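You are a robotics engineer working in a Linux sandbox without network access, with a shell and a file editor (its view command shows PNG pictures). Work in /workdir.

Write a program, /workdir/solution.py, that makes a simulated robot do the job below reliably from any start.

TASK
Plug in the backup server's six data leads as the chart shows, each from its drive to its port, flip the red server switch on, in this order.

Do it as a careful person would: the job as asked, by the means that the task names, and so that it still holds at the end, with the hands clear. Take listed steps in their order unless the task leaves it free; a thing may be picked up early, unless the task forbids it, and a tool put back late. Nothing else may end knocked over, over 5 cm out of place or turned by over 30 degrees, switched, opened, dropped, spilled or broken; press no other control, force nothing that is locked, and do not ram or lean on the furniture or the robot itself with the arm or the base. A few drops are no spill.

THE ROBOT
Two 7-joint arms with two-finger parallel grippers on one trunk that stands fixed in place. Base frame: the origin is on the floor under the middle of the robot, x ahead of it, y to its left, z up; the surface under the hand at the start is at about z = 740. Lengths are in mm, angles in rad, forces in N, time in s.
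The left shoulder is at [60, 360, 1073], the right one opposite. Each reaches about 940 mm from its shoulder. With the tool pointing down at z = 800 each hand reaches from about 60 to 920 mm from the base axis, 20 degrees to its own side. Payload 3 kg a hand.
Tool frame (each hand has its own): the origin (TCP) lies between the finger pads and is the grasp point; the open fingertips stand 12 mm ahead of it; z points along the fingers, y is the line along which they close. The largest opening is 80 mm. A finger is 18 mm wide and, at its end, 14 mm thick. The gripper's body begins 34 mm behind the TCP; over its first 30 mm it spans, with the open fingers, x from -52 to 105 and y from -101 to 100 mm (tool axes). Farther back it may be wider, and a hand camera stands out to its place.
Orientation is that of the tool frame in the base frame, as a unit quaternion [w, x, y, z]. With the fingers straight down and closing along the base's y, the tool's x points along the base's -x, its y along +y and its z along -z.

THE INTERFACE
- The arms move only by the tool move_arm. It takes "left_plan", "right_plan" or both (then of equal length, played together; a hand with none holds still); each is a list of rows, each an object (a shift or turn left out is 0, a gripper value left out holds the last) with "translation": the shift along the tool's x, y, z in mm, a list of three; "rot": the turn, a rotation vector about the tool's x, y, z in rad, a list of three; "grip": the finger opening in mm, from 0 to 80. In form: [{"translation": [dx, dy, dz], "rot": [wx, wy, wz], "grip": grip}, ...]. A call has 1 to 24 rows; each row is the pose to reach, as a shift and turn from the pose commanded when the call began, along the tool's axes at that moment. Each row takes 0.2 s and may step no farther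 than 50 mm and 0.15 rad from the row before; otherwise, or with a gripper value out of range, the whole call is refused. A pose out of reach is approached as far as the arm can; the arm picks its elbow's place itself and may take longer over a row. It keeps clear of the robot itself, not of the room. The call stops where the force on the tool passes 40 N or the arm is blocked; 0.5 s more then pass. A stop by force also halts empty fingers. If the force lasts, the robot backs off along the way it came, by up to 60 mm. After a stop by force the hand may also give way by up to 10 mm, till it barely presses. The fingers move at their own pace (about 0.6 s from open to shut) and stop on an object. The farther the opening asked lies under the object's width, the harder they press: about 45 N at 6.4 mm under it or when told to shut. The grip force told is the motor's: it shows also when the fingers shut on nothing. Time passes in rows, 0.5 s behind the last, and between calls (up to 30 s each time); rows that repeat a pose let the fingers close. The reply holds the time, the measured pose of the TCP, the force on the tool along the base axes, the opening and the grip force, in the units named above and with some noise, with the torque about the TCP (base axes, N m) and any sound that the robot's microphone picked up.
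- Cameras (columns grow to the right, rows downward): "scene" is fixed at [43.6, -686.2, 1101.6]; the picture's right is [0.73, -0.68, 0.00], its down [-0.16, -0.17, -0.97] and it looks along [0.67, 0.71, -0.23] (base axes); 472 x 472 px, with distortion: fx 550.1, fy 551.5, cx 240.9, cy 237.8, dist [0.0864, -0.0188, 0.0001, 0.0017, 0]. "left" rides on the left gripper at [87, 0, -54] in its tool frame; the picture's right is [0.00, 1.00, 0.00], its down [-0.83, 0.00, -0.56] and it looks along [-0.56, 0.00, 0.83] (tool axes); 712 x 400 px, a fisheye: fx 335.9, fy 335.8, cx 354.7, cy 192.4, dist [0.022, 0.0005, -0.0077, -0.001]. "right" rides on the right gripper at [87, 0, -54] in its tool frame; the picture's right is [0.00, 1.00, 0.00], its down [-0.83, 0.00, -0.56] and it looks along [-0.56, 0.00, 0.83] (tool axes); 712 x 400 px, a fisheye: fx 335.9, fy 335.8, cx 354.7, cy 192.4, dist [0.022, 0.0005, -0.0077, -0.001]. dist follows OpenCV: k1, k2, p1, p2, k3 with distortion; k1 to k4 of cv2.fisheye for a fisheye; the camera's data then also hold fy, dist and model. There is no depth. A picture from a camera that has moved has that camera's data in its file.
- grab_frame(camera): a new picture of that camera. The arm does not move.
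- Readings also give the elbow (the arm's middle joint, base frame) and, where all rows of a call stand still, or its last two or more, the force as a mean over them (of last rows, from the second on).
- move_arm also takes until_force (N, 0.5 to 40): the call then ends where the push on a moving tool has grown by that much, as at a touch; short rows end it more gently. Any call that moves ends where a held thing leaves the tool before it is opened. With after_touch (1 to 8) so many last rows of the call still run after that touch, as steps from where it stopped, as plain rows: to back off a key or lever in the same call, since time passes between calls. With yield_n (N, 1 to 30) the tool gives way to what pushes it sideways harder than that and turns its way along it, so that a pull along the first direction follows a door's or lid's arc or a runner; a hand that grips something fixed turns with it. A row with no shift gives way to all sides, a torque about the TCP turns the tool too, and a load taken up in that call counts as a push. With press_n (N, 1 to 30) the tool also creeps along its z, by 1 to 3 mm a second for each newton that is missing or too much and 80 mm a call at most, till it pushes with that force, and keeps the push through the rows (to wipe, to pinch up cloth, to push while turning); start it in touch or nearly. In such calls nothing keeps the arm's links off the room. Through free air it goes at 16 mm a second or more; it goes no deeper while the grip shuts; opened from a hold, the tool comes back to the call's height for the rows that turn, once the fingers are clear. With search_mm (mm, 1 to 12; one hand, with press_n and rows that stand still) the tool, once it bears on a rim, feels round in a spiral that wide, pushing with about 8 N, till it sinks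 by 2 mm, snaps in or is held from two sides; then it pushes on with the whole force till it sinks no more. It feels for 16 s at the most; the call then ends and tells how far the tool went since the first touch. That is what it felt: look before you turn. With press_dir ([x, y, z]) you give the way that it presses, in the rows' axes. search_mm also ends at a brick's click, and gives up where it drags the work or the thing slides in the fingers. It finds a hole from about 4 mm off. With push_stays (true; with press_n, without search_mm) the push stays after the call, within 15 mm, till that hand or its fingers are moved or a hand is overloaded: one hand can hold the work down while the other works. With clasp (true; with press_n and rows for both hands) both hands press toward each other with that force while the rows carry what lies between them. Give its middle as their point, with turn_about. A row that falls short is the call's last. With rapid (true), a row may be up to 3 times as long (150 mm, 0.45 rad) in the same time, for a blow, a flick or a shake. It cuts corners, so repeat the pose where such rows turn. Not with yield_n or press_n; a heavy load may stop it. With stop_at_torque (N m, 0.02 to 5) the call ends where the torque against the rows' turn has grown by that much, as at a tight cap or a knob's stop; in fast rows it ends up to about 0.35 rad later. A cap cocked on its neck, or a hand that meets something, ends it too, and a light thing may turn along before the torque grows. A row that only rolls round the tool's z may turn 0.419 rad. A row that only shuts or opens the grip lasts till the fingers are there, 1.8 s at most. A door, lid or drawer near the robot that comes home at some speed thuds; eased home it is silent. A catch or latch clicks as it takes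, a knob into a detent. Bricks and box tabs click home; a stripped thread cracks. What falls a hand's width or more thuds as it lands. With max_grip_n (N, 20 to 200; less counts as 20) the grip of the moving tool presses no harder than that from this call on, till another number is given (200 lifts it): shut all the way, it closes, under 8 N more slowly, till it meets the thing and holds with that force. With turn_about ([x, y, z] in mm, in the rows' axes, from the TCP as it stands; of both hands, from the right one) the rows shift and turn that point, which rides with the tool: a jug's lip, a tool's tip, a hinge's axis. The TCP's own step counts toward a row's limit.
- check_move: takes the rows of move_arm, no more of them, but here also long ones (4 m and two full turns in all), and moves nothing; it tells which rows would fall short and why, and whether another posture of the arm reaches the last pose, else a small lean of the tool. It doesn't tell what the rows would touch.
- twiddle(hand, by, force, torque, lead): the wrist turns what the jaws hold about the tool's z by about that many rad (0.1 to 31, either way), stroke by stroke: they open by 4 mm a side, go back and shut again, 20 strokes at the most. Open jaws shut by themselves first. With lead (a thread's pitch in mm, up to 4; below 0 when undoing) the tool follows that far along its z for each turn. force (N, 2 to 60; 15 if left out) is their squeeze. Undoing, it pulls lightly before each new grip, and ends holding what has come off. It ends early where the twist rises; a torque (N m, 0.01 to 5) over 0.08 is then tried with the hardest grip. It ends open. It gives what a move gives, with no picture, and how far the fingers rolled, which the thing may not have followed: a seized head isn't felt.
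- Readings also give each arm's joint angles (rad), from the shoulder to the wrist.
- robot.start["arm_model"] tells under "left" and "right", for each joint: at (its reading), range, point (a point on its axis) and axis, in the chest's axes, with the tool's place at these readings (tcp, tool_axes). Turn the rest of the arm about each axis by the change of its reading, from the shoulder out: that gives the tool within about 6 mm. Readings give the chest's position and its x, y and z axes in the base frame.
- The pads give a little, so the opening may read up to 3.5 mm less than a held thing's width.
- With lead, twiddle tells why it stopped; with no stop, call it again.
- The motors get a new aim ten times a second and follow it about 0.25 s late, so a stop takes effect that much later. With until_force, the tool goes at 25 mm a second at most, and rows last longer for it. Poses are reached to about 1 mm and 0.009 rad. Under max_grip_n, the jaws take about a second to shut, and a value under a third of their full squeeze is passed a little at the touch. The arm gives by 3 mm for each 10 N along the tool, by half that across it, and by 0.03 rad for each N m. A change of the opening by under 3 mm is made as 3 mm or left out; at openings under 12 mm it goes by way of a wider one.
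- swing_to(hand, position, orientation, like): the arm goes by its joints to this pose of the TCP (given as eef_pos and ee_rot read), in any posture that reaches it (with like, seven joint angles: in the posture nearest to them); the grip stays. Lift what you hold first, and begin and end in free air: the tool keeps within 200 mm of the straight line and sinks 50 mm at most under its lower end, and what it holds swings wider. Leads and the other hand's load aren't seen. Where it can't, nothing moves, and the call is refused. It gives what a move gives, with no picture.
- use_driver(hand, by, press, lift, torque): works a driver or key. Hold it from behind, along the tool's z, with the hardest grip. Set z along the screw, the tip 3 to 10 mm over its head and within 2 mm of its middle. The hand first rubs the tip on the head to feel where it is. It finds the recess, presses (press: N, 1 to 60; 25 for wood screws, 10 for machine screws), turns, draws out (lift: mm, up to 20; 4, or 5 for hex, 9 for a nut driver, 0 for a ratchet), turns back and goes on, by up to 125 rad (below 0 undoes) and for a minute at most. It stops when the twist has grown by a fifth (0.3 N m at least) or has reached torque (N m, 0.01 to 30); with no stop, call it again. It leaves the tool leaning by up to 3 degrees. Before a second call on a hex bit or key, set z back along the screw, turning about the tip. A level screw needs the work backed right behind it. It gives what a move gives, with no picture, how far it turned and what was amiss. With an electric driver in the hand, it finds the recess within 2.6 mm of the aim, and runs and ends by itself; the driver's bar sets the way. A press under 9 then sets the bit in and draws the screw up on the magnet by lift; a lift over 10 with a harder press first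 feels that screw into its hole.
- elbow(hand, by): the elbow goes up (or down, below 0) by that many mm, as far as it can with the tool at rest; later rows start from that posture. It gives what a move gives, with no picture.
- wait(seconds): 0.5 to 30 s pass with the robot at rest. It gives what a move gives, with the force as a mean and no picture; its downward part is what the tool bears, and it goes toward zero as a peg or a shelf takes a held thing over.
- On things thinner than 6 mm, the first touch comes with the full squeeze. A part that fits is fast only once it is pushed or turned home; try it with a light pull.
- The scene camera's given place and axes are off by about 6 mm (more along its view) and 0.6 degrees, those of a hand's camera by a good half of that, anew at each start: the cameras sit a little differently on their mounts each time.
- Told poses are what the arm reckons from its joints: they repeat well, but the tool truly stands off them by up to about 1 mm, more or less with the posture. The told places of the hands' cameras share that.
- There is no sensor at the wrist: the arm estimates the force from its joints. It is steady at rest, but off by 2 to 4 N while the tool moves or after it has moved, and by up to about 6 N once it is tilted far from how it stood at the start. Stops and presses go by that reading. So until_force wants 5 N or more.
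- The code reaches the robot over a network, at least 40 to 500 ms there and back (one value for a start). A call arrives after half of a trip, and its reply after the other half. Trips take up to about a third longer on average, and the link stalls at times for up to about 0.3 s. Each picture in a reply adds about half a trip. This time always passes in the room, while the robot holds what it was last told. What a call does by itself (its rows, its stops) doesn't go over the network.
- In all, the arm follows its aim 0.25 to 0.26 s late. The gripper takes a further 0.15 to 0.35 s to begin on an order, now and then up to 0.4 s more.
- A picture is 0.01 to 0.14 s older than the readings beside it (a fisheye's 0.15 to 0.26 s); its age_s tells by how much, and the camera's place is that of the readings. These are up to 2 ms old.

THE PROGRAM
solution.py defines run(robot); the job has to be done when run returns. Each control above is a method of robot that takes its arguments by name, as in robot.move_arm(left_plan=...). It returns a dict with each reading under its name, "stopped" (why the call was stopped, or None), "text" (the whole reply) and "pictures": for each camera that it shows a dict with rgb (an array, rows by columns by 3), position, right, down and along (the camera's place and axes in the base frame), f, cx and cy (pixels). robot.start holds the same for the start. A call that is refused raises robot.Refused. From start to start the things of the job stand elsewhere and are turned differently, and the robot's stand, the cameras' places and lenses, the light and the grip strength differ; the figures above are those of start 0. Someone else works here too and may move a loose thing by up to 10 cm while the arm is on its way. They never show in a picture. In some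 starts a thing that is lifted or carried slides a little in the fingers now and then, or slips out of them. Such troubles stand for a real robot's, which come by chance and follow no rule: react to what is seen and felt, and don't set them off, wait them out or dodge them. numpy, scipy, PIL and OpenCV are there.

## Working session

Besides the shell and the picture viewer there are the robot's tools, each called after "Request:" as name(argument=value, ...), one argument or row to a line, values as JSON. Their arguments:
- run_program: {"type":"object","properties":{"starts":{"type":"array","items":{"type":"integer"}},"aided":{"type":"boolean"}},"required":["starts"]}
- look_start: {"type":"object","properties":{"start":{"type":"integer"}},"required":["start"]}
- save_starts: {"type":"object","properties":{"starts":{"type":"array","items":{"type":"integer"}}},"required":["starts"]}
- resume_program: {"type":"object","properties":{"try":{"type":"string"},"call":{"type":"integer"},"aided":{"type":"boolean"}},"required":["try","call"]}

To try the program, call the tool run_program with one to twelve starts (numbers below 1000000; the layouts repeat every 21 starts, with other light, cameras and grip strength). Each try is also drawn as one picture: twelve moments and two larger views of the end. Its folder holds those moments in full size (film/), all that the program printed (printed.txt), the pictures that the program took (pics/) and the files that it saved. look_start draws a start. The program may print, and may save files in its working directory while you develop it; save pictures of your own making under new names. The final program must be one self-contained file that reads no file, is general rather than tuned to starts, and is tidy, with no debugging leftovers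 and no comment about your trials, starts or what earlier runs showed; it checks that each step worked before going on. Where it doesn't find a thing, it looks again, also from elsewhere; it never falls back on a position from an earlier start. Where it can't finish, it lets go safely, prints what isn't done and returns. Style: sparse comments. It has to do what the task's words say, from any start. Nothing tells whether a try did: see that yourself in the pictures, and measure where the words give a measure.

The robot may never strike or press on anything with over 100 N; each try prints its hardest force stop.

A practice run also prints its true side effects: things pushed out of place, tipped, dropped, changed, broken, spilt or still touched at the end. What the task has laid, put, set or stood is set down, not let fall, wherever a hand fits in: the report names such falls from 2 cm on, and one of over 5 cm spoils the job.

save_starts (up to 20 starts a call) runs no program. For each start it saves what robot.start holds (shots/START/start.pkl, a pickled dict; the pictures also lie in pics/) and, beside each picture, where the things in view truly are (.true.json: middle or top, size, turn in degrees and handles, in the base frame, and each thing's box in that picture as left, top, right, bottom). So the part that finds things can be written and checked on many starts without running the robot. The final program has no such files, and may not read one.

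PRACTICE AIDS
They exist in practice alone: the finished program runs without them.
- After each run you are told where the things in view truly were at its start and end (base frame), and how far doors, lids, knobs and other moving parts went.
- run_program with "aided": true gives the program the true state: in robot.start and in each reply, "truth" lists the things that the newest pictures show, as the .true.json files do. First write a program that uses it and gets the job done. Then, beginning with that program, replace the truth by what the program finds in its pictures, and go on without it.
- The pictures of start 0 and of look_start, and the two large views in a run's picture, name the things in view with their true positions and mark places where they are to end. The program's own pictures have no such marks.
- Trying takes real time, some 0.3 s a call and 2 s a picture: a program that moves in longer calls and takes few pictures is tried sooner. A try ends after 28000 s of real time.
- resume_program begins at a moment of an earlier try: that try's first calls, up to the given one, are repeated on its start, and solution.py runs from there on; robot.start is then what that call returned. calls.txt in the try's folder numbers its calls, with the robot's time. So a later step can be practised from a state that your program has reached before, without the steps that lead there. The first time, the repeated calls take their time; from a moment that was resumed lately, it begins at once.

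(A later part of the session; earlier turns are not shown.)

```bash
cd /workdir && cat src/b_server.py src/c_plug.py
```

```text
# The server's own axes: from the middle of the port row back to the drives, to the left, and up.
ROW = 100.0 - 40.0 * np.arange(6)
PORTS = [np.array([0.0, v, 779.7]) for v in ROW]
DRIVES = [np.array([137.9, v, 858.0]) for v in ROW]
ROCKER = np.array([-73.5, -124.8, 783.4])
LAMP = np.array([-83.1, -97.4, 774.0])
WALL = np.array([-43.0, 147.5, 769.0])
PORT_LABELS = [(np.array([-29.0, v, 767.7]), 12.3 * X, 11.3 * Y) for v in ROW]
TOP_LABELS = [(np.array([107.4, v, 856.7]), 13.1 * X, 10.8 * Y) for v in ROW]
FRONT_LABELS = [(np.array([94.5, v, 834.4]), 13.3 * Z, 10.4 * Y) for v in ROW]
RIMS = [(slot, 6.9 * X, 3.1 * Y) for slot in PORTS + DRIVES]
SERVER_BOXES = [((-60, -150, 740), (178, 150, 770)), ((-98, -146, 740), (-52, -84, 786)),
                ((-14, -112, 740), (14, 112, 781)), ((80, -122, 740), (176, 122, 822)),
                ((93, -111, 740), (165, 111, 858))]
CHART_LEAN = 22 * DEG
CHART_ROWS = 37.0 * np.arange(5, -1, -1)


def outlines(rectangles, count=4):
    """Points along the rectangles' sides, each with the way inward, the way along and the face's normal."""
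    rows = []
    for middle, a, b in rectangles:
        for side, along in ((a, b), (-a, b), (b, a), (-b, a)):
            rows += [(middle + side + s * along, unit(-side), unit(along), unit(np.cross(a, b)))
                     for s in np.linspace(-0.7, 0.7, count)]
    return np.array(rows).transpose(1, 0, 2)


def whiteness(view):
    return cv2.GaussianBlur(np.sqrt(view.rgb.min(2).astype(np.float32)), (0, 0), 0.6)


def find_edges(view, image, frame, model, reach, ridge=False):
    """Where a model's outlines truly run in the picture: points, pixels and the normals there."""
    points, (inward, along, face) = frame(model[0]), model[1:] @ frame.R.T
    uv = view.project(points)
    tangent = unit(view.project(points + 0.5 * along) - uv)
    normal = tangent[:, ::-1] * [-1, 1]
    normal *= np.sign(((view.project(points + 0.5 * inward) - uv) * normal).sum(1, keepdims=True))
    steps = np.arange(-reach - 1.5, reach + 1.51, 0.25)
    line = uv[:, None] + steps[:, None] * normal[:, None]
    cut = np.mean([sample(image, line + k * tangent[:, None]) for k in (-1, 0, 1)], 0)
    answer = 1.5 * (2 * cut[:, 6:-6] - cut[:, 12:] - cut[:, :-12]) if ridge else cut[:, 10:-2] - cut[:, 2:-10]
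    best = answer.argmax(1)
    good = (answer.max(1) > 1.5) & (best > 0) & (best < answer.shape[1] - 1) & view.inside(uv, reach + 3)
    good &= (unit(view.pos - points) * face).sum(1) > 0.3
    return points[good], (uv + steps[6:-6][best][:, None] * normal)[good], normal[good]


def edge_terms(view, frame, points, uv, normal):
    """The edges' misfits, with their slopes for a nudge of the frame and of the camera."""
    misfit = ((view.project(points) - uv) * normal).sum(1)
    g = np.einsum("nij,nj->ni", view.slope(points), normal)
    by_frame = np.c_[g, np.cross(points - frame.origin, g)]
    by_camera = -np.c_[g @ view.R, np.cross(points - view.pos, g) @ view.R]
    return misfit, by_frame, by_camera


LABEL_EDGES = outlines(PORT_LABELS + TOP_LABELS + FRONT_LABELS)
RIM_EDGES = outlines(RIMS)


def server_terms(view, image, server, reach):
    found = [find_edges(view, image, server, LABEL_EDGES, reach)]
    if reach < 4:
        found.append(find_edges(view, image, server, RIM_EDGES, reach, ridge=True))
    return edge_terms(view, server, *map(np.concatenate, zip(*found)))


def spot_server(views):
    """The server's rough place, by its green board and row of white labels."""
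    corner, size, pitch = np.array([1000.0, 560.0, 768.0]), (374, 280), 3.0
    cols, rows = np.meshgrid(np.arange(-60, 61), np.arange(-45, 46))
    best = 0.0, None
    for view in views:
        rgb = view.rgb.astype(np.float32)
        green = np.clip(((rgb[..., 1] - rgb[..., [0, 2]].max(2)) / (rgb[..., 1] + 10) - 0.08) * 8, 0, 1)
        maps = [view.flat(corner, -pitch * Y, -pitch * X, size, m) for m in (green, whiteness(view) / 16)]
        for yaw in np.arange(-30, 31, 3) * DEG:
            u, v, _ = np.moveaxis(np.stack([-pitch * rows, -pitch * cols, 0 * rows], -1) @ turn(Z * yaw), -1, 0)
            board = (abs(u - 4) < 50) & (abs(v) < 130)
            ring = (abs(u - 4) < 66) & (abs(v) < 146) & ~board
            strip = (abs(u + 29) < 12) & (abs(v) < 130)
            label = strip & (abs(wrap(v - 20, 40)) < 11)
            board &= ~label
            scores = [cv2.filter2D(m, -1, (a / a.sum() - b / b.sum()).astype(np.float32))
                      for m, a, b in ((maps[0], board, ring | label), (maps[1], label, strip & ~label))]
            score = np.minimum(scores[0], 0.5) * np.maximum(scores[1], 0) * (scores[0] > 0)
            row, col = np.unravel_index(score.argmax(), score.shape)
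            if score[row, col] > best[0]:
                best = score[row, col], Frame((corner - pitch * (row * X + col * Y)) * [1, 1, 0], turn(Z * yaw))
    return best[1] if best[0] > 0.03 else None


def align_server(views, server, span=15):
    """Shift and turn the server's frame till its labels lie on those in the pictures."""
    points, inward = LABEL_EDGES[:2]
    grid = np.arange(-span, span + 1, 2.5)
    shifts = np.array([[a, b, 0] for a in grid for b in grid])
    images = [whiteness(view) for view in views]
    best = -np.inf, server
    for spin in np.arange(-4.5, 5, 1.5) * DEG:
        frame = server.nudged(0, Z * spin)
        score = sum(sign * sample(image, view.project(frame(points + sign * 2.5 * inward)[::2] + shifts[:, None])).sum(1)
                    for view, image in zip(views, images) for sign in (1, -1))
        if score.max() > best[0]:
            best = score.max(), frame.nudged(shifts[score.argmax()], 0 * Z)
    return best[1]


def calibrate(views, server):
    """Fit the server's place and how both cameras sit on their hands; also tells the share of edges that fit."""
    images = [whiteness(view) for view in views]
    spread = np.r_[30, 30, 2, 1e-4, 1e-4, 0.1, [2.5, 2.5, 4.5, 0.006, 0.006, 0.006] * 2,
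                   [0.5, 0.5, 0.5, 0.002, 0.002, 0.002] * len(views)]
    x = np.zeros(len(spread))
    for reach in (12, 9, 7, 5, 3.5, 3, 2.5, 2, 2):
        frame = server.nudged(x[:3], x[3:6])
        slopes, misfits = [], []
        for i, (view, image) in enumerate(zip(views, images)):
            mount, own = 6 + 6 * HANDS.index(view.hand) + np.arange(6), 18 + 6 * i + np.arange(6)
            misfit, by_frame, by_camera = server_terms(view.correct(x[mount] + x[own]), image, frame, reach)
            J = np.zeros((len(misfit), len(x)))
            J[:, :6], J[:, mount], J[:, own] = by_frame, by_camera, by_camera
            slopes.append(J)
            misfits.append(misfit)
        x = x + solve(np.vstack(slopes), np.concatenate(misfits), x, spread, reach / 4)
    share = min((abs(m) < 1).sum() for m in misfits) / LABEL_EDGES.shape[1]
    return server.nudged(x[:3], x[3:6]), {"left": x[6:12], "right": x[12:18]}, share


def solve(J, misfit, x, spread, tolerance):
    """The change of x that best removes the misfits, with outliers played down and x kept near zero."""
    J, change = J * spread, np.zeros(len(x))
    for scale in (3 * tolerance, 1.5 * tolerance, tolerance):
        weight = 1 / (1 + ((misfit + J @ change) / scale) ** 2)
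        change = -np.linalg.solve(J.T @ (J * weight[:, None]) + np.eye(len(x)), J.T @ (weight * misfit) + x / spread)
    return change * spread


def refit_server(views, server, free=1.5):
    """The server as these pictures show it, and how many of its edges fit."""
    images, x = [whiteness(view) for view in views], np.zeros(6)
    spread = np.array([free, free, 1.0, 1e-6, 1e-6, free / 300])
    for reach in (7, 5, 3, 2.5, 2):
        terms = [server_terms(view, image, server.nudged(x[:3], x[3:]), reach)[:2] for view, image in zip(views, images)]
        misfit, J = map(np.concatenate, zip(*terms))
        x = x + solve(J, misfit, x, spread, reach / 4)
    return server.nudged(x[:3], x[3:]), int((abs(misfit) < 1).sum())


def chart_frame(x, y, yaw):
    """The chart's axes: into the board, to the left and up along it, from the middle of its last row."""
    return Frame([x, y, TABLE + 111], turn(Z * yaw) @ turn(Y * CHART_LEAN))


BAR_EDGES = outlines([(row * Z, 12.5 * Z, 113.3 * Y) for row in CHART_ROWS], 8) * np.array([1, -1, 1, 1])[:, None, None]


def find_chart(view, server):
    """The chart's frame by its six bars, or None."""
    image = whiteness(view)
    rgb = cv2.GaussianBlur(view.rgb, (0, 0), 1.2).astype(np.float32)
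    tint = (rgb.max(2) - rgb.min(2)) / (rgb.max(2) + 20)
    bars = np.array([[0, v, row] for row in CHART_ROWS for v in (-100, -70, 70, 100)])
    gaps = np.array([[0, v, row + up] for row in CHART_ROWS for v, up in ((-85, 18.5), (85, -18.5), (-124, 0), (124, 0))])
    places = server(np.array([[u, v, 0] for u in range(180, 460, 6) for v in range(-360, 361, 8)]))
    best = -np.inf, None
    for yaw in np.arange(-20, 21, 5) * DEG:
        frame = chart_frame(0, 0, yaw)
        on, off = (view.project(frame(p) + places[:, None]) for p in (bars, gaps))
        score = (sample(tint, on) - sample(tint, off) + sample(image, off) / 32).mean(1)
        if score.max() > best[0]:
            best = score.max(), frame.nudged(places[score.argmax()], 0 * Z)
    x, spread = np.zeros(6), np.array([20, 20, 2, 1e-3, 0.01, 0.1])
    for reach in (6, 5, 4, 3, 2, 2):
        chart = best[1].nudged(x[:3], x[3:])
        misfit, J, _ = edge_terms(view, chart, *find_edges(view, image, chart, BAR_EDGES, reach))
        x = x + solve(J, misfit, x, spread, reach / 4)
    return chart if (abs(misfit) < 1).sum() > 90 else None


def glyph(view, frame, middle, up, left):
    """A printed sign, cut to its ink and scaled to a fixed size."""
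    up, left = frame.R @ up, frame.R @ left
    patch = view.flat(frame(middle) + up + left, -left / 32, -up / 32, (65, 65)).astype(np.float32).mean(2)
    dark, paper = np.percentile(patch, [3, 80])
    ink = np.clip((paper - patch) / max(paper - dark, 1), 0, 1)
    _, parts, stats, _ = cv2.connectedComponentsWithStats((ink > 0.5).astype(np.uint8))
    if len(stats) < 2:
        return np.zeros(24 * 16)
    x, y, w, h = stats[1 + stats[1:, 4].argmax(), :4]
    ink = cv2.GaussianBlur(cv2.resize(ink[y:y + h, x:x + w], (16, 24), interpolation=cv2.INTER_AREA), (0, 0), 1)
    return unit((ink - ink.mean()).ravel())


def read_chart(view, chart, label_views, server):
    """The chart's rows as (colour, drive, port), by matching its signs with the labels; None if unclear."""
    columns = []
    for v, labels in ((151.5, FRONT_LABELS), (-151.0, PORT_LABELS)):
        signs = np.array([glyph(view, chart, np.array([0, v, row]), 17.5 * Z, 17.5 * Y) for row in CHART_ROWS])
        likeness = np.max([signs @ np.array([glyph(seen, server, m, 0.88 * up, 0.8 * left) for m, up, left in labels]).T
                           for seen in label_views], 0)
        columns.append(linear_sum_assignment(-likeness)[1].tolist())
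        if likeness[range(6), columns[-1]].min() < 0.5:
            return None
    maps = {colour: hue_map(view.rgb, colour) for colour in HUES}
    colours = []
    for row in CHART_ROWS:
        uv = view.project(chart(np.array([[0, v, row] for v in (-100, -85, -70, 70, 85, 100)])))
        share = {colour: sample(image, uv).mean() for colour, image in maps.items()}
        colours.append(max(share, key=share.get) if max(share.values()) > 0.4 else "white")
    return list(zip(colours, *columns)) if len(set(colours)) == 6 else None


# A plug's own axes: from the middle of its body along its width, its thickness, and toward its tip.
SIGNS = np.array([[a, b, c] for a in (-1, 1) for b in (-1, 1) for c in (-1, 1)])
BODY = np.vstack([SIGNS * half for half in ([8.4, 4.7, 10.7], [7.2, 5.95, 10.7], [7.2, 4.7, 11.9])])
BLADE = np.vstack([SIGNS * [6, 2.25, 3.5] + 15.5 * Z, SIGNS[1::2] * [5.1, 1.3, 20.9]])
TAIL = ((-14, 3.3), (-17, 2.8), (-22, 2.0), (-26, 2.0))
TIP, SEAT = 21.0, 8.0


def silhouette(view, corners):
    """Points along a convex part's outline in a picture, with the outward normals there."""
    uv = view.project(corners).astype(np.float32)
    ring = cv2.convexHull(uv, returnPoints=False)[:, 0]
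    points, normals = [], []
    for a, b in zip(ring, np.roll(ring, -1)):
        count = int(np.linalg.norm(corners[b] - corners[a]) / 2)
        points += [corners[a] + (k + 0.5) / count * (corners[b] - corners[a]) for k in range(count)]
        normals += [(uv[b] - uv[a])[::-1] * [1, -1]] * count
    return np.array(points), unit(normals)


def plug_outline(view, plug, blade=False):
    """The outline of a plug's body and tail, and of its blade if asked."""
    across = unit(np.cross(plug.R[:, 2], plug.origin - view.pos))
    sideways = unit(view.project(plug.origin + across) - view.project(plug.origin))
    tail = np.array([plug(along * Z) + sign * radius * across for along, radius in TAIL for sign in (1, -1)])
    root = np.array([plug(along * Z) + sign * 4.5 * across for along in (-12, -30) for sign in (1, -1)])
    parts = [(*silhouette(view, plug(BODY)), (root, plug(BLADE))), (tail, np.array([sideways, -sideways] * len(TAIL)), (plug(BODY),))]
    if blade:
        parts.append((*silhouette(view, plug(BLADE)), (plug(BODY),)))
    shown = [~np.any([within(view.project(other), view.project(points) + 1.5 * normals) for other in others], 0)
             for points, normals, others in parts]
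    return [np.vstack([part[k][keep] for part, keep in zip(parts, shown)]) for k in (0, 1)]


def within(corners, uv):
    """Which pixels lie in the corners' convex hull."""
    hull = cv2.convexHull(corners.astype(np.float32))[:, 0]
    normals = (np.roll(hull, -1, 0) - hull)[:, ::-1] * [1, -1]
    return (((uv[:, None] - hull) * normals).sum(-1) <= 0).all(1)


def plug_edges(view, image, plug, reach, keep=None):
    """The outline's points, where their edges lie in the image, the normals and the edges' strengths."""
    points, normals = plug_outline(view, plug, image.ndim == 3)
    if keep:
        shown = keep(points)
        points, normals = points[shown], normals[shown]
    uv = view.project(points)
    steps = np.arange(-reach - 1.5, reach + 1.51, 0.5)
    cut = sample(image, uv[:, None] + steps[:, None] * normals[:, None])
    drop = (cut[:, :-6] + cut[:, 1:-5] + cut[:, 2:-4] - cut[:, 4:-2] - cut[:, 5:-1] - cut[:, 6:]) / 3
    if drop.ndim == 3:
        drop = np.linalg.norm(drop, axis=2)
    steps = steps[3:-3]
    best = (drop * (1 - 0.3 * (steps / reach) ** 2)).argmax(1)
    near = np.maximum(drop, 0) ** 2 * (abs(steps - steps[best][:, None]) <= 1) + 1e-12
    offset = (near * steps).sum(1) / near.sum(1)
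    return points, uv + offset[:, None] * normals, normals, drop[range(len(best)), best] * view.inside(uv)


def fit_plug(sights, start, spread, reaches=(7, 5, 4, 3, 2, 2), keep=None):
    """Fit a plug to (view, image) pairs; also tells, for each, the share of the outline that is seen there."""
    basis, x = np.kron(np.eye(2), start.R), np.zeros(6)
    for reach in reaches:
        plug = start.nudged(*(basis @ x).reshape(2, 3))
        slopes, misfits, shares = [], [], []
        for view, image in sights:
            points, uv, normals, strength = plug_edges(view, image, plug, reach, keep)
            misfit, J, _ = edge_terms(view, plug, points, uv, normals)
            slopes.append(J[strength > 0.25] @ basis)
            misfits.append(misfit[strength > 0.25])
            shares.append(np.mean(np.clip(2 * strength, 0, 1) / (1 + (misfit / 1.2) ** 4)))
        x = x + solve(np.vstack(slopes), np.concatenate(misfits), x, np.array(spread), reach / 3)
    return start.nudged(*(basis @ x).reshape(2, 3)), np.array(shares)


def contrast(view):
    """The picture scaled so that any plain edge counts as one."""
    return cv2.GaussianBlur(np.sqrt(view.rgb.astype(np.float32)), (0, 0), 0.7) / 2


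def table_map(view, colour):
    """How much each pixel looks like a lead of this colour lying on the table."""
    if colour != "white":
        return hue_map(view.rgb, colour)
    rgb = cv2.GaussianBlur(view.rgb, (0, 0), 0.7)
    rise = np.log((rgb.min(2) + 8.0) / (cv2.medianBlur(rgb.min(2), 81) + 8.0)).astype(np.float32)
    top = np.maximum(cv2.dilate(rise, np.ones((5, 5))), 0.2)
    return np.clip(2 * rise / top - 0.4, 0, 1) * (rgb.min(2) > 0.7 * rgb.max(2))


def edge_map(view, colour):
    """Planes in which a plug's outline shows against any background."""
    return contrast(view) if colour == "white" else np.dstack([contrast(view), 0.7 * hue_map(view.rgb, colour)])


def slide_plug(view, image, plug, shifts, keep=None):
    """The plug moved by that of the shifts which lays its outline best on the edges."""
    points, normals = plug_outline(view, plug, True)
    shown = keep(points) if keep else slice(None)
    uv, normals = view.project(points[shown] + shifts[:, None]), normals[shown]
    drop = sample(image, uv - normals) - sample(image, uv + normals)
    score = np.sqrt(np.minimum(np.linalg.norm(drop, axis=-1), 1.5)) + 2 * drop[..., 3:].sum(-1)
    return plug.nudged(shifts[(score.mean(1) - 0.01 * abs(shifts @ plug.R[:, 2])).argmax()], 0 * Z)


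def lattice(*axes):
    return np.stack(np.meshgrid(*axes), -1).reshape(-1, len(axes))


def change_map(view, empty):
    """How much each pixel differs from a picture of the same place without the plug."""
    pixels = np.stack(np.meshgrid(*map(np.arange, view.rgb.shape[1::-1])), -1)
    uv = empty.project(view.pos + 500 * view.rays(pixels)).astype(np.float32)
    now, then = (cv2.GaussianBlur(v.rgb.astype(np.float32), (0, 0), 0.8) + 5 for v in (view, empty))
    then = cv2.remap(then, uv[..., 0], uv[..., 1], cv2.INTER_LINEAR, borderMode=cv2.BORDER_REPLICATE)
    then *= np.median(now / then, (0, 1))
    box = np.ones((3, 3))
    sure = np.maximum(now - cv2.dilate(then, box), cv2.erode(then, box) - now).max(2)
    change = np.linalg.norm(now - then, axis=2)
    level = np.maximum(cv2.dilate(change, np.ones((4, 4))), 14)
    return np.clip(2 * change / level - 0.5, 0, 1) * np.clip(cv2.dilate(cv2.blur(sure, (3, 3)), box) / 4 - 1, 0, 1)


def lying_plugs(view, colour, allowed):
    """The plugs of a colour on the table, best first, as (share of the outline seen, frame)."""
    image = table_map(view, colour)
    corner, size, pitch = np.array([1000.0, 760.0, TABLE + 10]), (760, 370), 2.0
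    flat = view.flat(corner, -pitch * Y, -pitch * X, size, image)
    cols, rows = np.meshgrid(np.arange(-21, 22), np.arange(-21, 22))
    turns = np.arange(0, 360, 15) * DEG
    scores = []
    for yaw in turns:
        a, w, _ = np.moveaxis(np.stack([-pitch * rows, -pitch * cols, 0 * rows], -1) @ turn(Z * yaw), -1, 0)
        body = (abs(a) < 10.5) & (abs(w) < 7)
        ring = (abs(w) > 13) & (abs(w) < 19) & (abs(a) < 20) | (a > 27) & (a < 34) & (abs(w) < 14)
        tail = (a < -15) & (a > -34) & (abs(w) < 2.5)
        bank = (a < -20) & (a > -34) & (abs(w) > 7) & (abs(w) < 13)
        fat, thin = (cv2.filter2D(flat, -1, (on / on.sum() - off / off.sum()).astype(np.float32))
                     for on, off in ((body, ring), (tail, bank)))
        scores.append(np.maximum(fat, 0) * np.clip(thin + 0.3, 0, 1))
    cols, rows = np.meshgrid(*map(np.arange, size))
    places = corner - pitch * (rows[..., None] * X + cols[..., None] * Y)
    score, found = np.max(scores, 0) * allowed(places), []
    for _ in range(5):
        at = np.unravel_index(score.argmax(), score.shape)
        if score[at] < 0.2:
            break
        axis = turn(Z * turns[np.argmax([s[at] for s in scores])]) @ X
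        start = Frame(places[at] - 4 * Z, np.array([np.cross(Z, axis), Z, axis]).T)
        scale = view.f[0] / np.linalg.norm(start.origin - view.pos)
        reaches = [max(2, round(mm * scale)) for mm in (5, 4, 3, 2, 1)]
        plug, shares = fit_plug([(view, image)], start, [5, 0.7, 5, 0.03, 0.3, 0.03], reaches)
        found.append((np.sqrt(score[at] * shares[0]), plug))
        score[np.linalg.norm(places - places[at], axis=2) < 20] = 0
    return sorted(found, key=lambda f: -f[0])


def cord_map(view, image, near):
    scale = view.f[0] / np.linalg.norm(near - view.pos)
    return cv2.GaussianBlur(image, (0, 0), 1.5 * scale) - cv2.GaussianBlur(image, (0, 0), 6 * scale)


def cord_bend(masks, plug):
    """How the cord stands off the hanging plug's axis at the height of the gripper's body."""
    grid = lattice(*[np.arange(-15, 15.1, 1.5)] * 2, [0]) @ plug.R.T
    bends = grid + 66 * (Z - plug.R[:, 2] * plug.R[2, 2])
    s = np.linspace(0.3, 1.15, 10)[:, None, None]
    cords = plug.origin - (20 + 58 * s) * plug.R[:, 2] + s ** 1.6 * bends
    score = np.mean([sample(cord_map(view, image, plug.origin), view.project(cords)) for view, image in masks], (0, 1))
    return bends[(score - 0.003 * np.linalg.norm(grid, axis=1)).argmax()]


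def hanging_plug(masks, edges, near, span):
    """The plug that hangs about there, and the shares of its outline seen in each picture."""
    places = near + lattice(*[np.arange(-s, s + 1, 3.0) for s in span])
    cords, vote = [cord_map(*mask, near) for mask in masks], 0
    for view, image in masks:
        scale = view.f[0] / np.linalg.norm(near - view.pos)
        small, wide, large = (cv2.blur(image, (int(a * scale), int(b * scale))) for a, b in ((13, 22), (40, 22), (30, 60)))
        vote = vote + sample(small - 0.6 * wide - 0.6 * large, view.project(places))
    axes = unit(lattice(*[np.arange(-1.2, 1.21, 0.08)] * 2, [-1]))
    starts = []
    for _ in range(6):
        at = vote.argmax()
        tails = places[at] - axes[:, None] * np.array([20, 27, 34])[:, None]
        cord = sum(sample(c, view.project(tails)).mean(1) for (view, _), c in zip(masks, cords))
        starts.append((vote[at] + 1.5 * cord.max(), places[at], axes[cord.argmax()]))
        vote[np.linalg.norm(places - places[at], axis=1) < 15] = -np.inf
    spread, fits = [10, 10, 10, 0.3, 0.3, 0.5], []
    for _, place, axis in sorted(starts, key=lambda s: -s[0])[:2]:
        width = unit(np.cross(Y, axis))
        R = np.array([width, np.cross(axis, width), axis]).T
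        for twist in np.arange(0, 180, 22.5) * DEG:
            rough, _ = fit_plug(masks, Frame(place, R @ turn(Z * twist)), spread[:5] + [0.05], (7, 5, 4))
            fits.append(fit_plug(edges, rough, spread, (4, 3, 2, 2)))
    return fit_plug(edges, max(fits, key=lambda f: f[1].sum())[0], spread, (3, 2, 2, 2))
```

```bash
cd /workdir && cat dev/rec.py dev/full.py dev/ov.sh dev/ctx.sh dev/prs.py dev/ed.py dev/lib.py dev/show.py dev/build.sh; ls runs | tail -50; ls
```

```text
import pickle as _pk, time as _time, traceback as _tb
np.set_printoptions(precision=1,suppress=True,linewidth=200)
_n=[0]; TAG=['']; TRUTH=[None]; COL=['']; LAST=[None]
CAP=[2400]
_log=open('log.txt','w',buffering=1)
def note(*a): _log.write('   # '+' '.join(map(str,a))+'\n')
def _look(self,hand):
    r=self.robot.grab_frame(camera=hand); p=dict(r['pictures'][hand]); v=View(p,hand).correct(self.error[hand])
    p['rgb']=cv2.imencode('.png',v.rgb)[1]; _n[0]+=1; TRUTH[0]=v.truth=r.get('truth'); v.name=f'{_n[0]:03d}{hand[0]}_{COL[0][:1]}{TAG[0]}'
    L=LAST[0]; held={h:(f.origin,f.R) for h,f in L.held.items()} if L else {}
    _pk.dump(dict(pic=p,hand=hand,error=self.error[hand],truth=v.truth,poses={h:self.pose(h) for h in HANDS},widths={h:self.width(h) for h in HANDS},time=self.read['time'],colour=COL[0],held=held,spot=L.spot if L else None,wide={h:e.wide for h,e in L.ends.items()} if L else None),open(v.name+'.pk','wb'))
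    return v
Arms.look=_look
def things(name): return [t for t in TRUTH[0] or [] if t['name']==name]
def versus(plug):
    ts=things(COL[0]+' plug')
    if not ts: return 'no truth'
    c=plug(0.5*Z); t=min(ts,key=lambda t:np.linalg.norm(t['centre']-c)); w=plug.R[:,0]
    return f"d{(c-t['centre']).round(1)} yaw{wrap(np.arctan2(w[1],w[0])-t['yaw']*DEG,np.pi)/DEG:.0f} tilt{np.arccos(np.clip(-plug.R[2,2],-1,1))/DEG:.0f}/{t['tilt']}"
_call=Arms.call; _calls=[0]
def _logged(self,name,**a):
    if self.read['time']>CAP[0]: raise KeyError('dev cap')
    try: return _call(self,name,**a)
    finally:
        r=self.read; hs=[h for h in HANDS if h+'_plan' in a or a.get('hand')==h]
        extra=[l for l in r['text'].split('\n') if not l.startswith(('left_','right_','chest','time','left joints','right joints'))]
        for h in hs or ['']:
            if h:
                p,R=self.pose(h)
                _log.write(f"{r['time']:6.1f} {COL[0][:1]}{TAG[0]} {name[:4]} {h[0]} p{p.round().astype(int)} hd{heading_of(R)/DEG:.0f} ln{np.arccos(np.clip(-R[2,2],-1,1))/DEG:.0f} w{self.width(h)} F{np.round(r[h+'_wrist_force']).astype(int)} el{np.round(r[h+'_elbow']).astype(int)} q{np.round(r[h+'_joint angles'],1)} {' | '.join(extra)}\n")
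            else: _log.write(f"{r['time']:6.1f} {TAG[0]} {name} {' | '.join(extra)}\n")
Arms.call=_logged
def _tagged(cls,name):
    f=getattr(cls,name)
    def g(self,*a,**k):
        old=TAG[0]; TAG[0]=name
        if cls is Lead: COL[0]=self.colour; LAST[0]=self
        if name=='leave' and a[0]==self.driver and not self.drive.wide:
            self.arms.look(self.porter); cv2.imwrite(f'{_n[0]:03d}_scene.png',self.arms.robot.grab_frame(camera='scene')['pictures']['scene']['rgb'][...,::-1])
        if name=='connect': note('LEAD',self.colour)
        try:
            r=f(self,*a,**k)
            if name=='hanging': note('HANG',_n[0],(r[0].origin-self.spot).round(),versus(r[0]),'bend',r[1].round())
            if name=='inspect':
                h=a[0]; off=self.ends[h].grip.inner(self.held[h]); note('HELD',_n[0],h,'off',off.origin.round(1),'lean',round(np.arctan2(self.held[h].R[0,2],self.held[h].R[2,2])/DEG),'w',self.arms.width(h),self.ready(h),versus(self.arms.tool_of(r).carry(self.held[h])))
            if name=='twist_for': note('TWIST',round(r/DEG))
            if name=='between_fingers': note('AROUND',_n[0],'moved',(grip_axes(self.arms.aim[a[0]][1],self.ends[a[0]].grip)@(r.origin-a[1].origin)).round(1),versus(r))
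            if name=='press': note('PRESS',a[0],{x:round(y,2) for x,y in k.items()},r,'depth',round(self.depth(a[0]),1))
            if name=='on_table': note('TABLE',_n[0],[(round(float(s),2),p.origin[:2].round().tolist(),versus(p)) for s,p in r[:3]])
            if name=='port_offset': note('PORT',r.round(1))
            if name=='shown': note('SHOWN',self.colour,a[0].socket,r)
            if name=='survey':
                _pk.dump(dict(server=(self.server.origin,self.server.R),chart=(self.chart.origin,self.chart.R),error=self.arms.error,mount=self.arms.mount,rows=r),open('state.pk','wb'))
            return r
        except Setback as e:
            if not hasattr(e,'seen'): e.seen=1; note('SETBACK',name,e)
            raise
        finally: TAG[0]=old
    setattr(cls,name,g)
for _name in [n for n in 'on_table search pick draw_out hoist hanging twist_for between_fingers catch inspect let_hang to_drive to_port press port_offset insert rise leave withdraw unplug shown set_down connect'.split() if hasattr(Lead,n)]: _tagged(Lead,_name)
for _name in [n for n in 'survey switch_on overview'.split() if hasattr(Room,n)]: _tagged(Room,_name)
_fit=fit_plug; SH=[None]
_hp=hanging_plug
def hanging_plug(*a):
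    r=_hp(*a); note('shares',r[1].round(2).tolist(),versus(r[0])); return r
_reach=Arms.reaches
def _reaches(self,hand,*poses):
    r=_reach(self,hand,*poses)
    if not r: note('REACH',r,hand,poses[-1][0].round(),self.robot.check_move(**{hand+'_plan':self.rows(hand,poses)})['text'][:400].replace('\n',' | '))
    _calls[0]+=1
    return r
Arms.reaches=_reaches
_follow=Room.follow
def follow(self,views):
    old=Frame(self.server.origin.copy(),self.server.R.copy()); s,n=refit_server(views,old,5); r=_follow(self,views)
    note('FOLLOW',_n[0],'n',n,'d',(s(DRIVES[2])-old(DRIVES[2])).round(1),(s(PORTS[2])-old(PORTS[2])).round(1),'yaw',round((s.yaw-old.yaw)/DEG,2),'MOVED %s'%(self.server.origin-old.origin).round(1) if (self.server.origin!=old.origin).any() else ''); return r
Room.follow=follow
def restore(robot,run,shot=None,row=None):
    """dev: rebuild the state of an earlier try"""
    d=_pk.load(open(f'/workdir/runs/{run}/state.pk','rb'))
    arms=Arms.__new__(Arms); arms.robot=robot; arms.read=robot.start; arms.aim={h:arms.pose(h) for h in HANDS}; arms.error=d['error']; arms.mount=d['mount']; arms.sounds=[]
    arms.gripped={h:arms.width(h) for h in HANDS if 1<arms.width(h)<19}
    room=Room.__new__(Room); room.arms=arms; room.server=Frame(*d['server']); room.chart=Frame(*d['chart']); room.rows=d['rows']
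    _pk.dump(d,open('state.pk','wb'))
    if shot is None: return room,None
    import glob; s=_pk.load(open(glob.glob(f'/workdir/runs/{run}/{shot:03d}*.pk')[0],'rb'))
    lead=Lead(room,*[r for r in d['rows'] if r[0]==s['colour']][0]); lead.held={h:Frame(*f) for h,f in s['held'].items()}; LAST[0]=lead; COL[0]=lead.colour
    return room,lead
_run=run
def run(robot):
    try: _run(robot)
    except Exception: print(_tb.format_exc()[-900:])
#!/bin/bash
# overview of runs: dev/ov.sh 037
cd /workdir; for d in runs/$1*; do echo "== $d"; grep -n -E "# (LEAD|SETBACK|SHOWN.*False)|MOVED|leant|would meet|heard: (pop|thud)|stopped.*(limit|blocked|asked)" $d/log.txt | grep -v "switch_on" | sed -E 's/el\[[^]]*\] q\[[^]]*\]//; s/stops so far[^|]*//; s/; the commanded pose.*//; s/\(the readings[^)]*\)//' | cut -c1-210 | awk '/LEAD/{sub(/ +# LEAD /,""); printf "%s ",$0; n=1; next} {if(n)print ""; n=0; print} END{print ""}' | head -${2:-40}; done
#!/bin/bash
# ctx.sh run_start pattern before [nth] : log lines before the nth match
n=$(grep -nE "$2" /workdir/runs/$1/log.txt | sed -n "${4:-1}p" | cut -d: -f1)
sed -n "$((n-$3>0?n-$3:1)),$((n+${A:-0}))p" /workdir/runs/$1/log.txt | sed -E 's/stops so far.*//; s/; the commanded pose.*//; s/\(the readings are from after the stop\)//; s/ out of reach, approached as far as the arm can//' | { if [ -z "$Q" ]; then sed -E 's/ el\[[^]]*\] q\[[^]]*\]//'; else cat; fi; } | cut -c1-${W:-230}
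import sys,re,collections
C=collections.Counter()
for run in sys.argv[1:]:
    seq=[]; d=''; kind=''; F=''
    for l in open(run+'/log.txt'):
        m=re.search(r'# HELD \d+ (\w+) off \[(.*?)\].* w (\S+) (\w+) (d\[.*?\])?',l)
        if m: d=re.sub(r'\s+',' ',m[5] or 'd?')
        m=re.search(r'(\w)press move (\w) p\[(.*?)\].* F\[(.*?)\]',l)
        if m: col=m[1]; z=int(m[3].split()[2]); F=','.join(m[4].split()); kind=col+m[2]+('D' if z>850 else 'P')+('w' if abs(int(re.search(r'hd(\S+)',l)[1]))>45 else 'f')
        m=re.search(r'# PRESS \w+ \{(.*?)\} (\w+) depth (\S+)',l)
        if m:
            t='s' if 'sway' in m[1] else 'r' if 'rock' in m[1] else 'p'
            seq.append((f'| {d} ' if t=='p' else '')+f"{t}{m[3]}{'!' if m[2]=='True' else '('+F+')'}")
        if seq and ('leave' in l or 'SETBACK' in l):
            C[kind[2:],len(seq)==1]+=1
            if len(seq)>1: print(run[-7:],kind,' '.join(seq)[:330],'FAIL' if 'SETBACK' in l else '')
            seq=[]
print(sorted(C.items()))
def sub(f,*pairs):
    f='/workdir/'+f; s=open(f).read()
    for a,b in pairs:
        assert a in s,(f,a); s=s.replace(a,b)
    open(f,'w').write(s)
def between(f,a,b,new):
    f='/workdir/'+f; s=open(f).read(); i=s.index(a); j=s.index(b,i+1) if b else len(s)
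    open(f,'w').write(s[:i]+new+s[j:])
import glob,pickle,time,sys,os
exec(''.join(open(f).read() for f in sorted(glob.glob('/workdir/src/*.py'))))
np.set_printoptions(precision=2,suppress=True,linewidth=170)
def old(f,h=None): return View(pickle.load(open(f,'rb'))['pic'],h)

def load(f):
    d=pickle.load(open(f,'rb')); p=d['pic']; p['rgb']=cv2.imdecode(p['rgb'],1); v=View(p,d['hand']).correct(d['error']); v.d=d; v.truth=d['truth']; v.name=f; return v
def state(run):
    d=pickle.load(open(run+'/state.pk','rb')); return Frame(*d['server']),Frame(*d['chart']),d
def montage(ims,cols,out='v/a.png'):
    h=max(i.shape[0] for i in ims); w=max(i.shape[1] for i in ims)
    ims=[np.pad(i,((0,h-i.shape[0]),(0,w-i.shape[1]),(0,0))) for i in ims]
    while len(ims)%cols: ims.append(np.zeros_like(ims[0]))
    cv2.imwrite(out,np.vstack([np.hstack(ims[i:i+cols]) for i in range(0,len(ims),cols)])[...,::-1])
def shown(v,s=1):
    im=cv2.resize(np.ascontiguousarray(v.rgb[::-1,::-1]),None,fx=s,fy=s,interpolation=cv2.INTER_AREA); cv2.putText(im,v.name.split('/')[-1][:-3],(5,16),0,0.5,(255,255,0),1); return im
def draw(v,plug,half=60,s=3,img=None,col=(255,0,255)):
    c=v.project(plug.origin); x0,y0=np.clip((c-half).astype(int),0,np.array(v.rgb.shape[1::-1])-2*half)
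    src=v.rgb if img is None else np.repeat((img*255).astype(np.uint8)[...,None],3,2)
    im=cv2.resize(src[y0:y0+2*half,x0:x0+2*half],None,fx=s,fy=s,interpolation=cv2.INTER_CUBIC)
    for p in v.project(plug_outline(v,plug,True)[0]): cv2.circle(im,tuple((((p-[x0,y0])+.5)*s-.5).round().astype(int).tolist()),1,col,-1)
    return np.ascontiguousarray(im[::-1,::-1])
def versus(plug,truth,colour):
    ts=[t for t in truth or [] if t['name']==colour+' plug']
    if not ts: return 'no truth'
    c=plug(0.5*Z); t=min(ts,key=lambda t:np.linalg.norm(t['centre']-c)); w=plug.R[:,0]
    return f"d{(c-t['centre']).round(1)} yaw{wrap(np.arctan2(w[1],w[0])-t['yaw']*DEG,np.pi)/DEG:.0f} tilt{np.arccos(-plug.R[2,2])/DEG:.0f}/{t['tilt']}"
exec(open('/workdir/dev/lib.py').read())
cols,s=int(sys.argv[1]),float(sys.argv[2])
montage([shown(load(f),s) for f in sys.argv[3:]],cols)
#!/bin/bash
cd /workdir; cat src/*.py dev/rec.py "$@" > solution.py; python3 -m py_compile solution.py
024_start0
024_start17
024_start8
025_start0
026_start1
026_start10
026_start12
026_start2
026_start6
026_start9
027_start1
027_start10
027_start12
027_start2
027_start5
027_start9
028_start12
028_start13
028_start14
028_start15
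028_start5
028_start9
029_start10
029_start13
030_start10
030_start13
031_start10
031_start13
032_start10
032_start13
033_start10
033_start13
034_start0
034_start13
034_start3
034_start4
034_start6
034_start9
035_start10
035_start13
036_start10
036_start13
037_start11
037_start16
037_start18
037_start19
037_start4
037_start7
037_start8
037_start9
__pycache__
dev
pics
runs
shots
solution.py
src
start0
v
```

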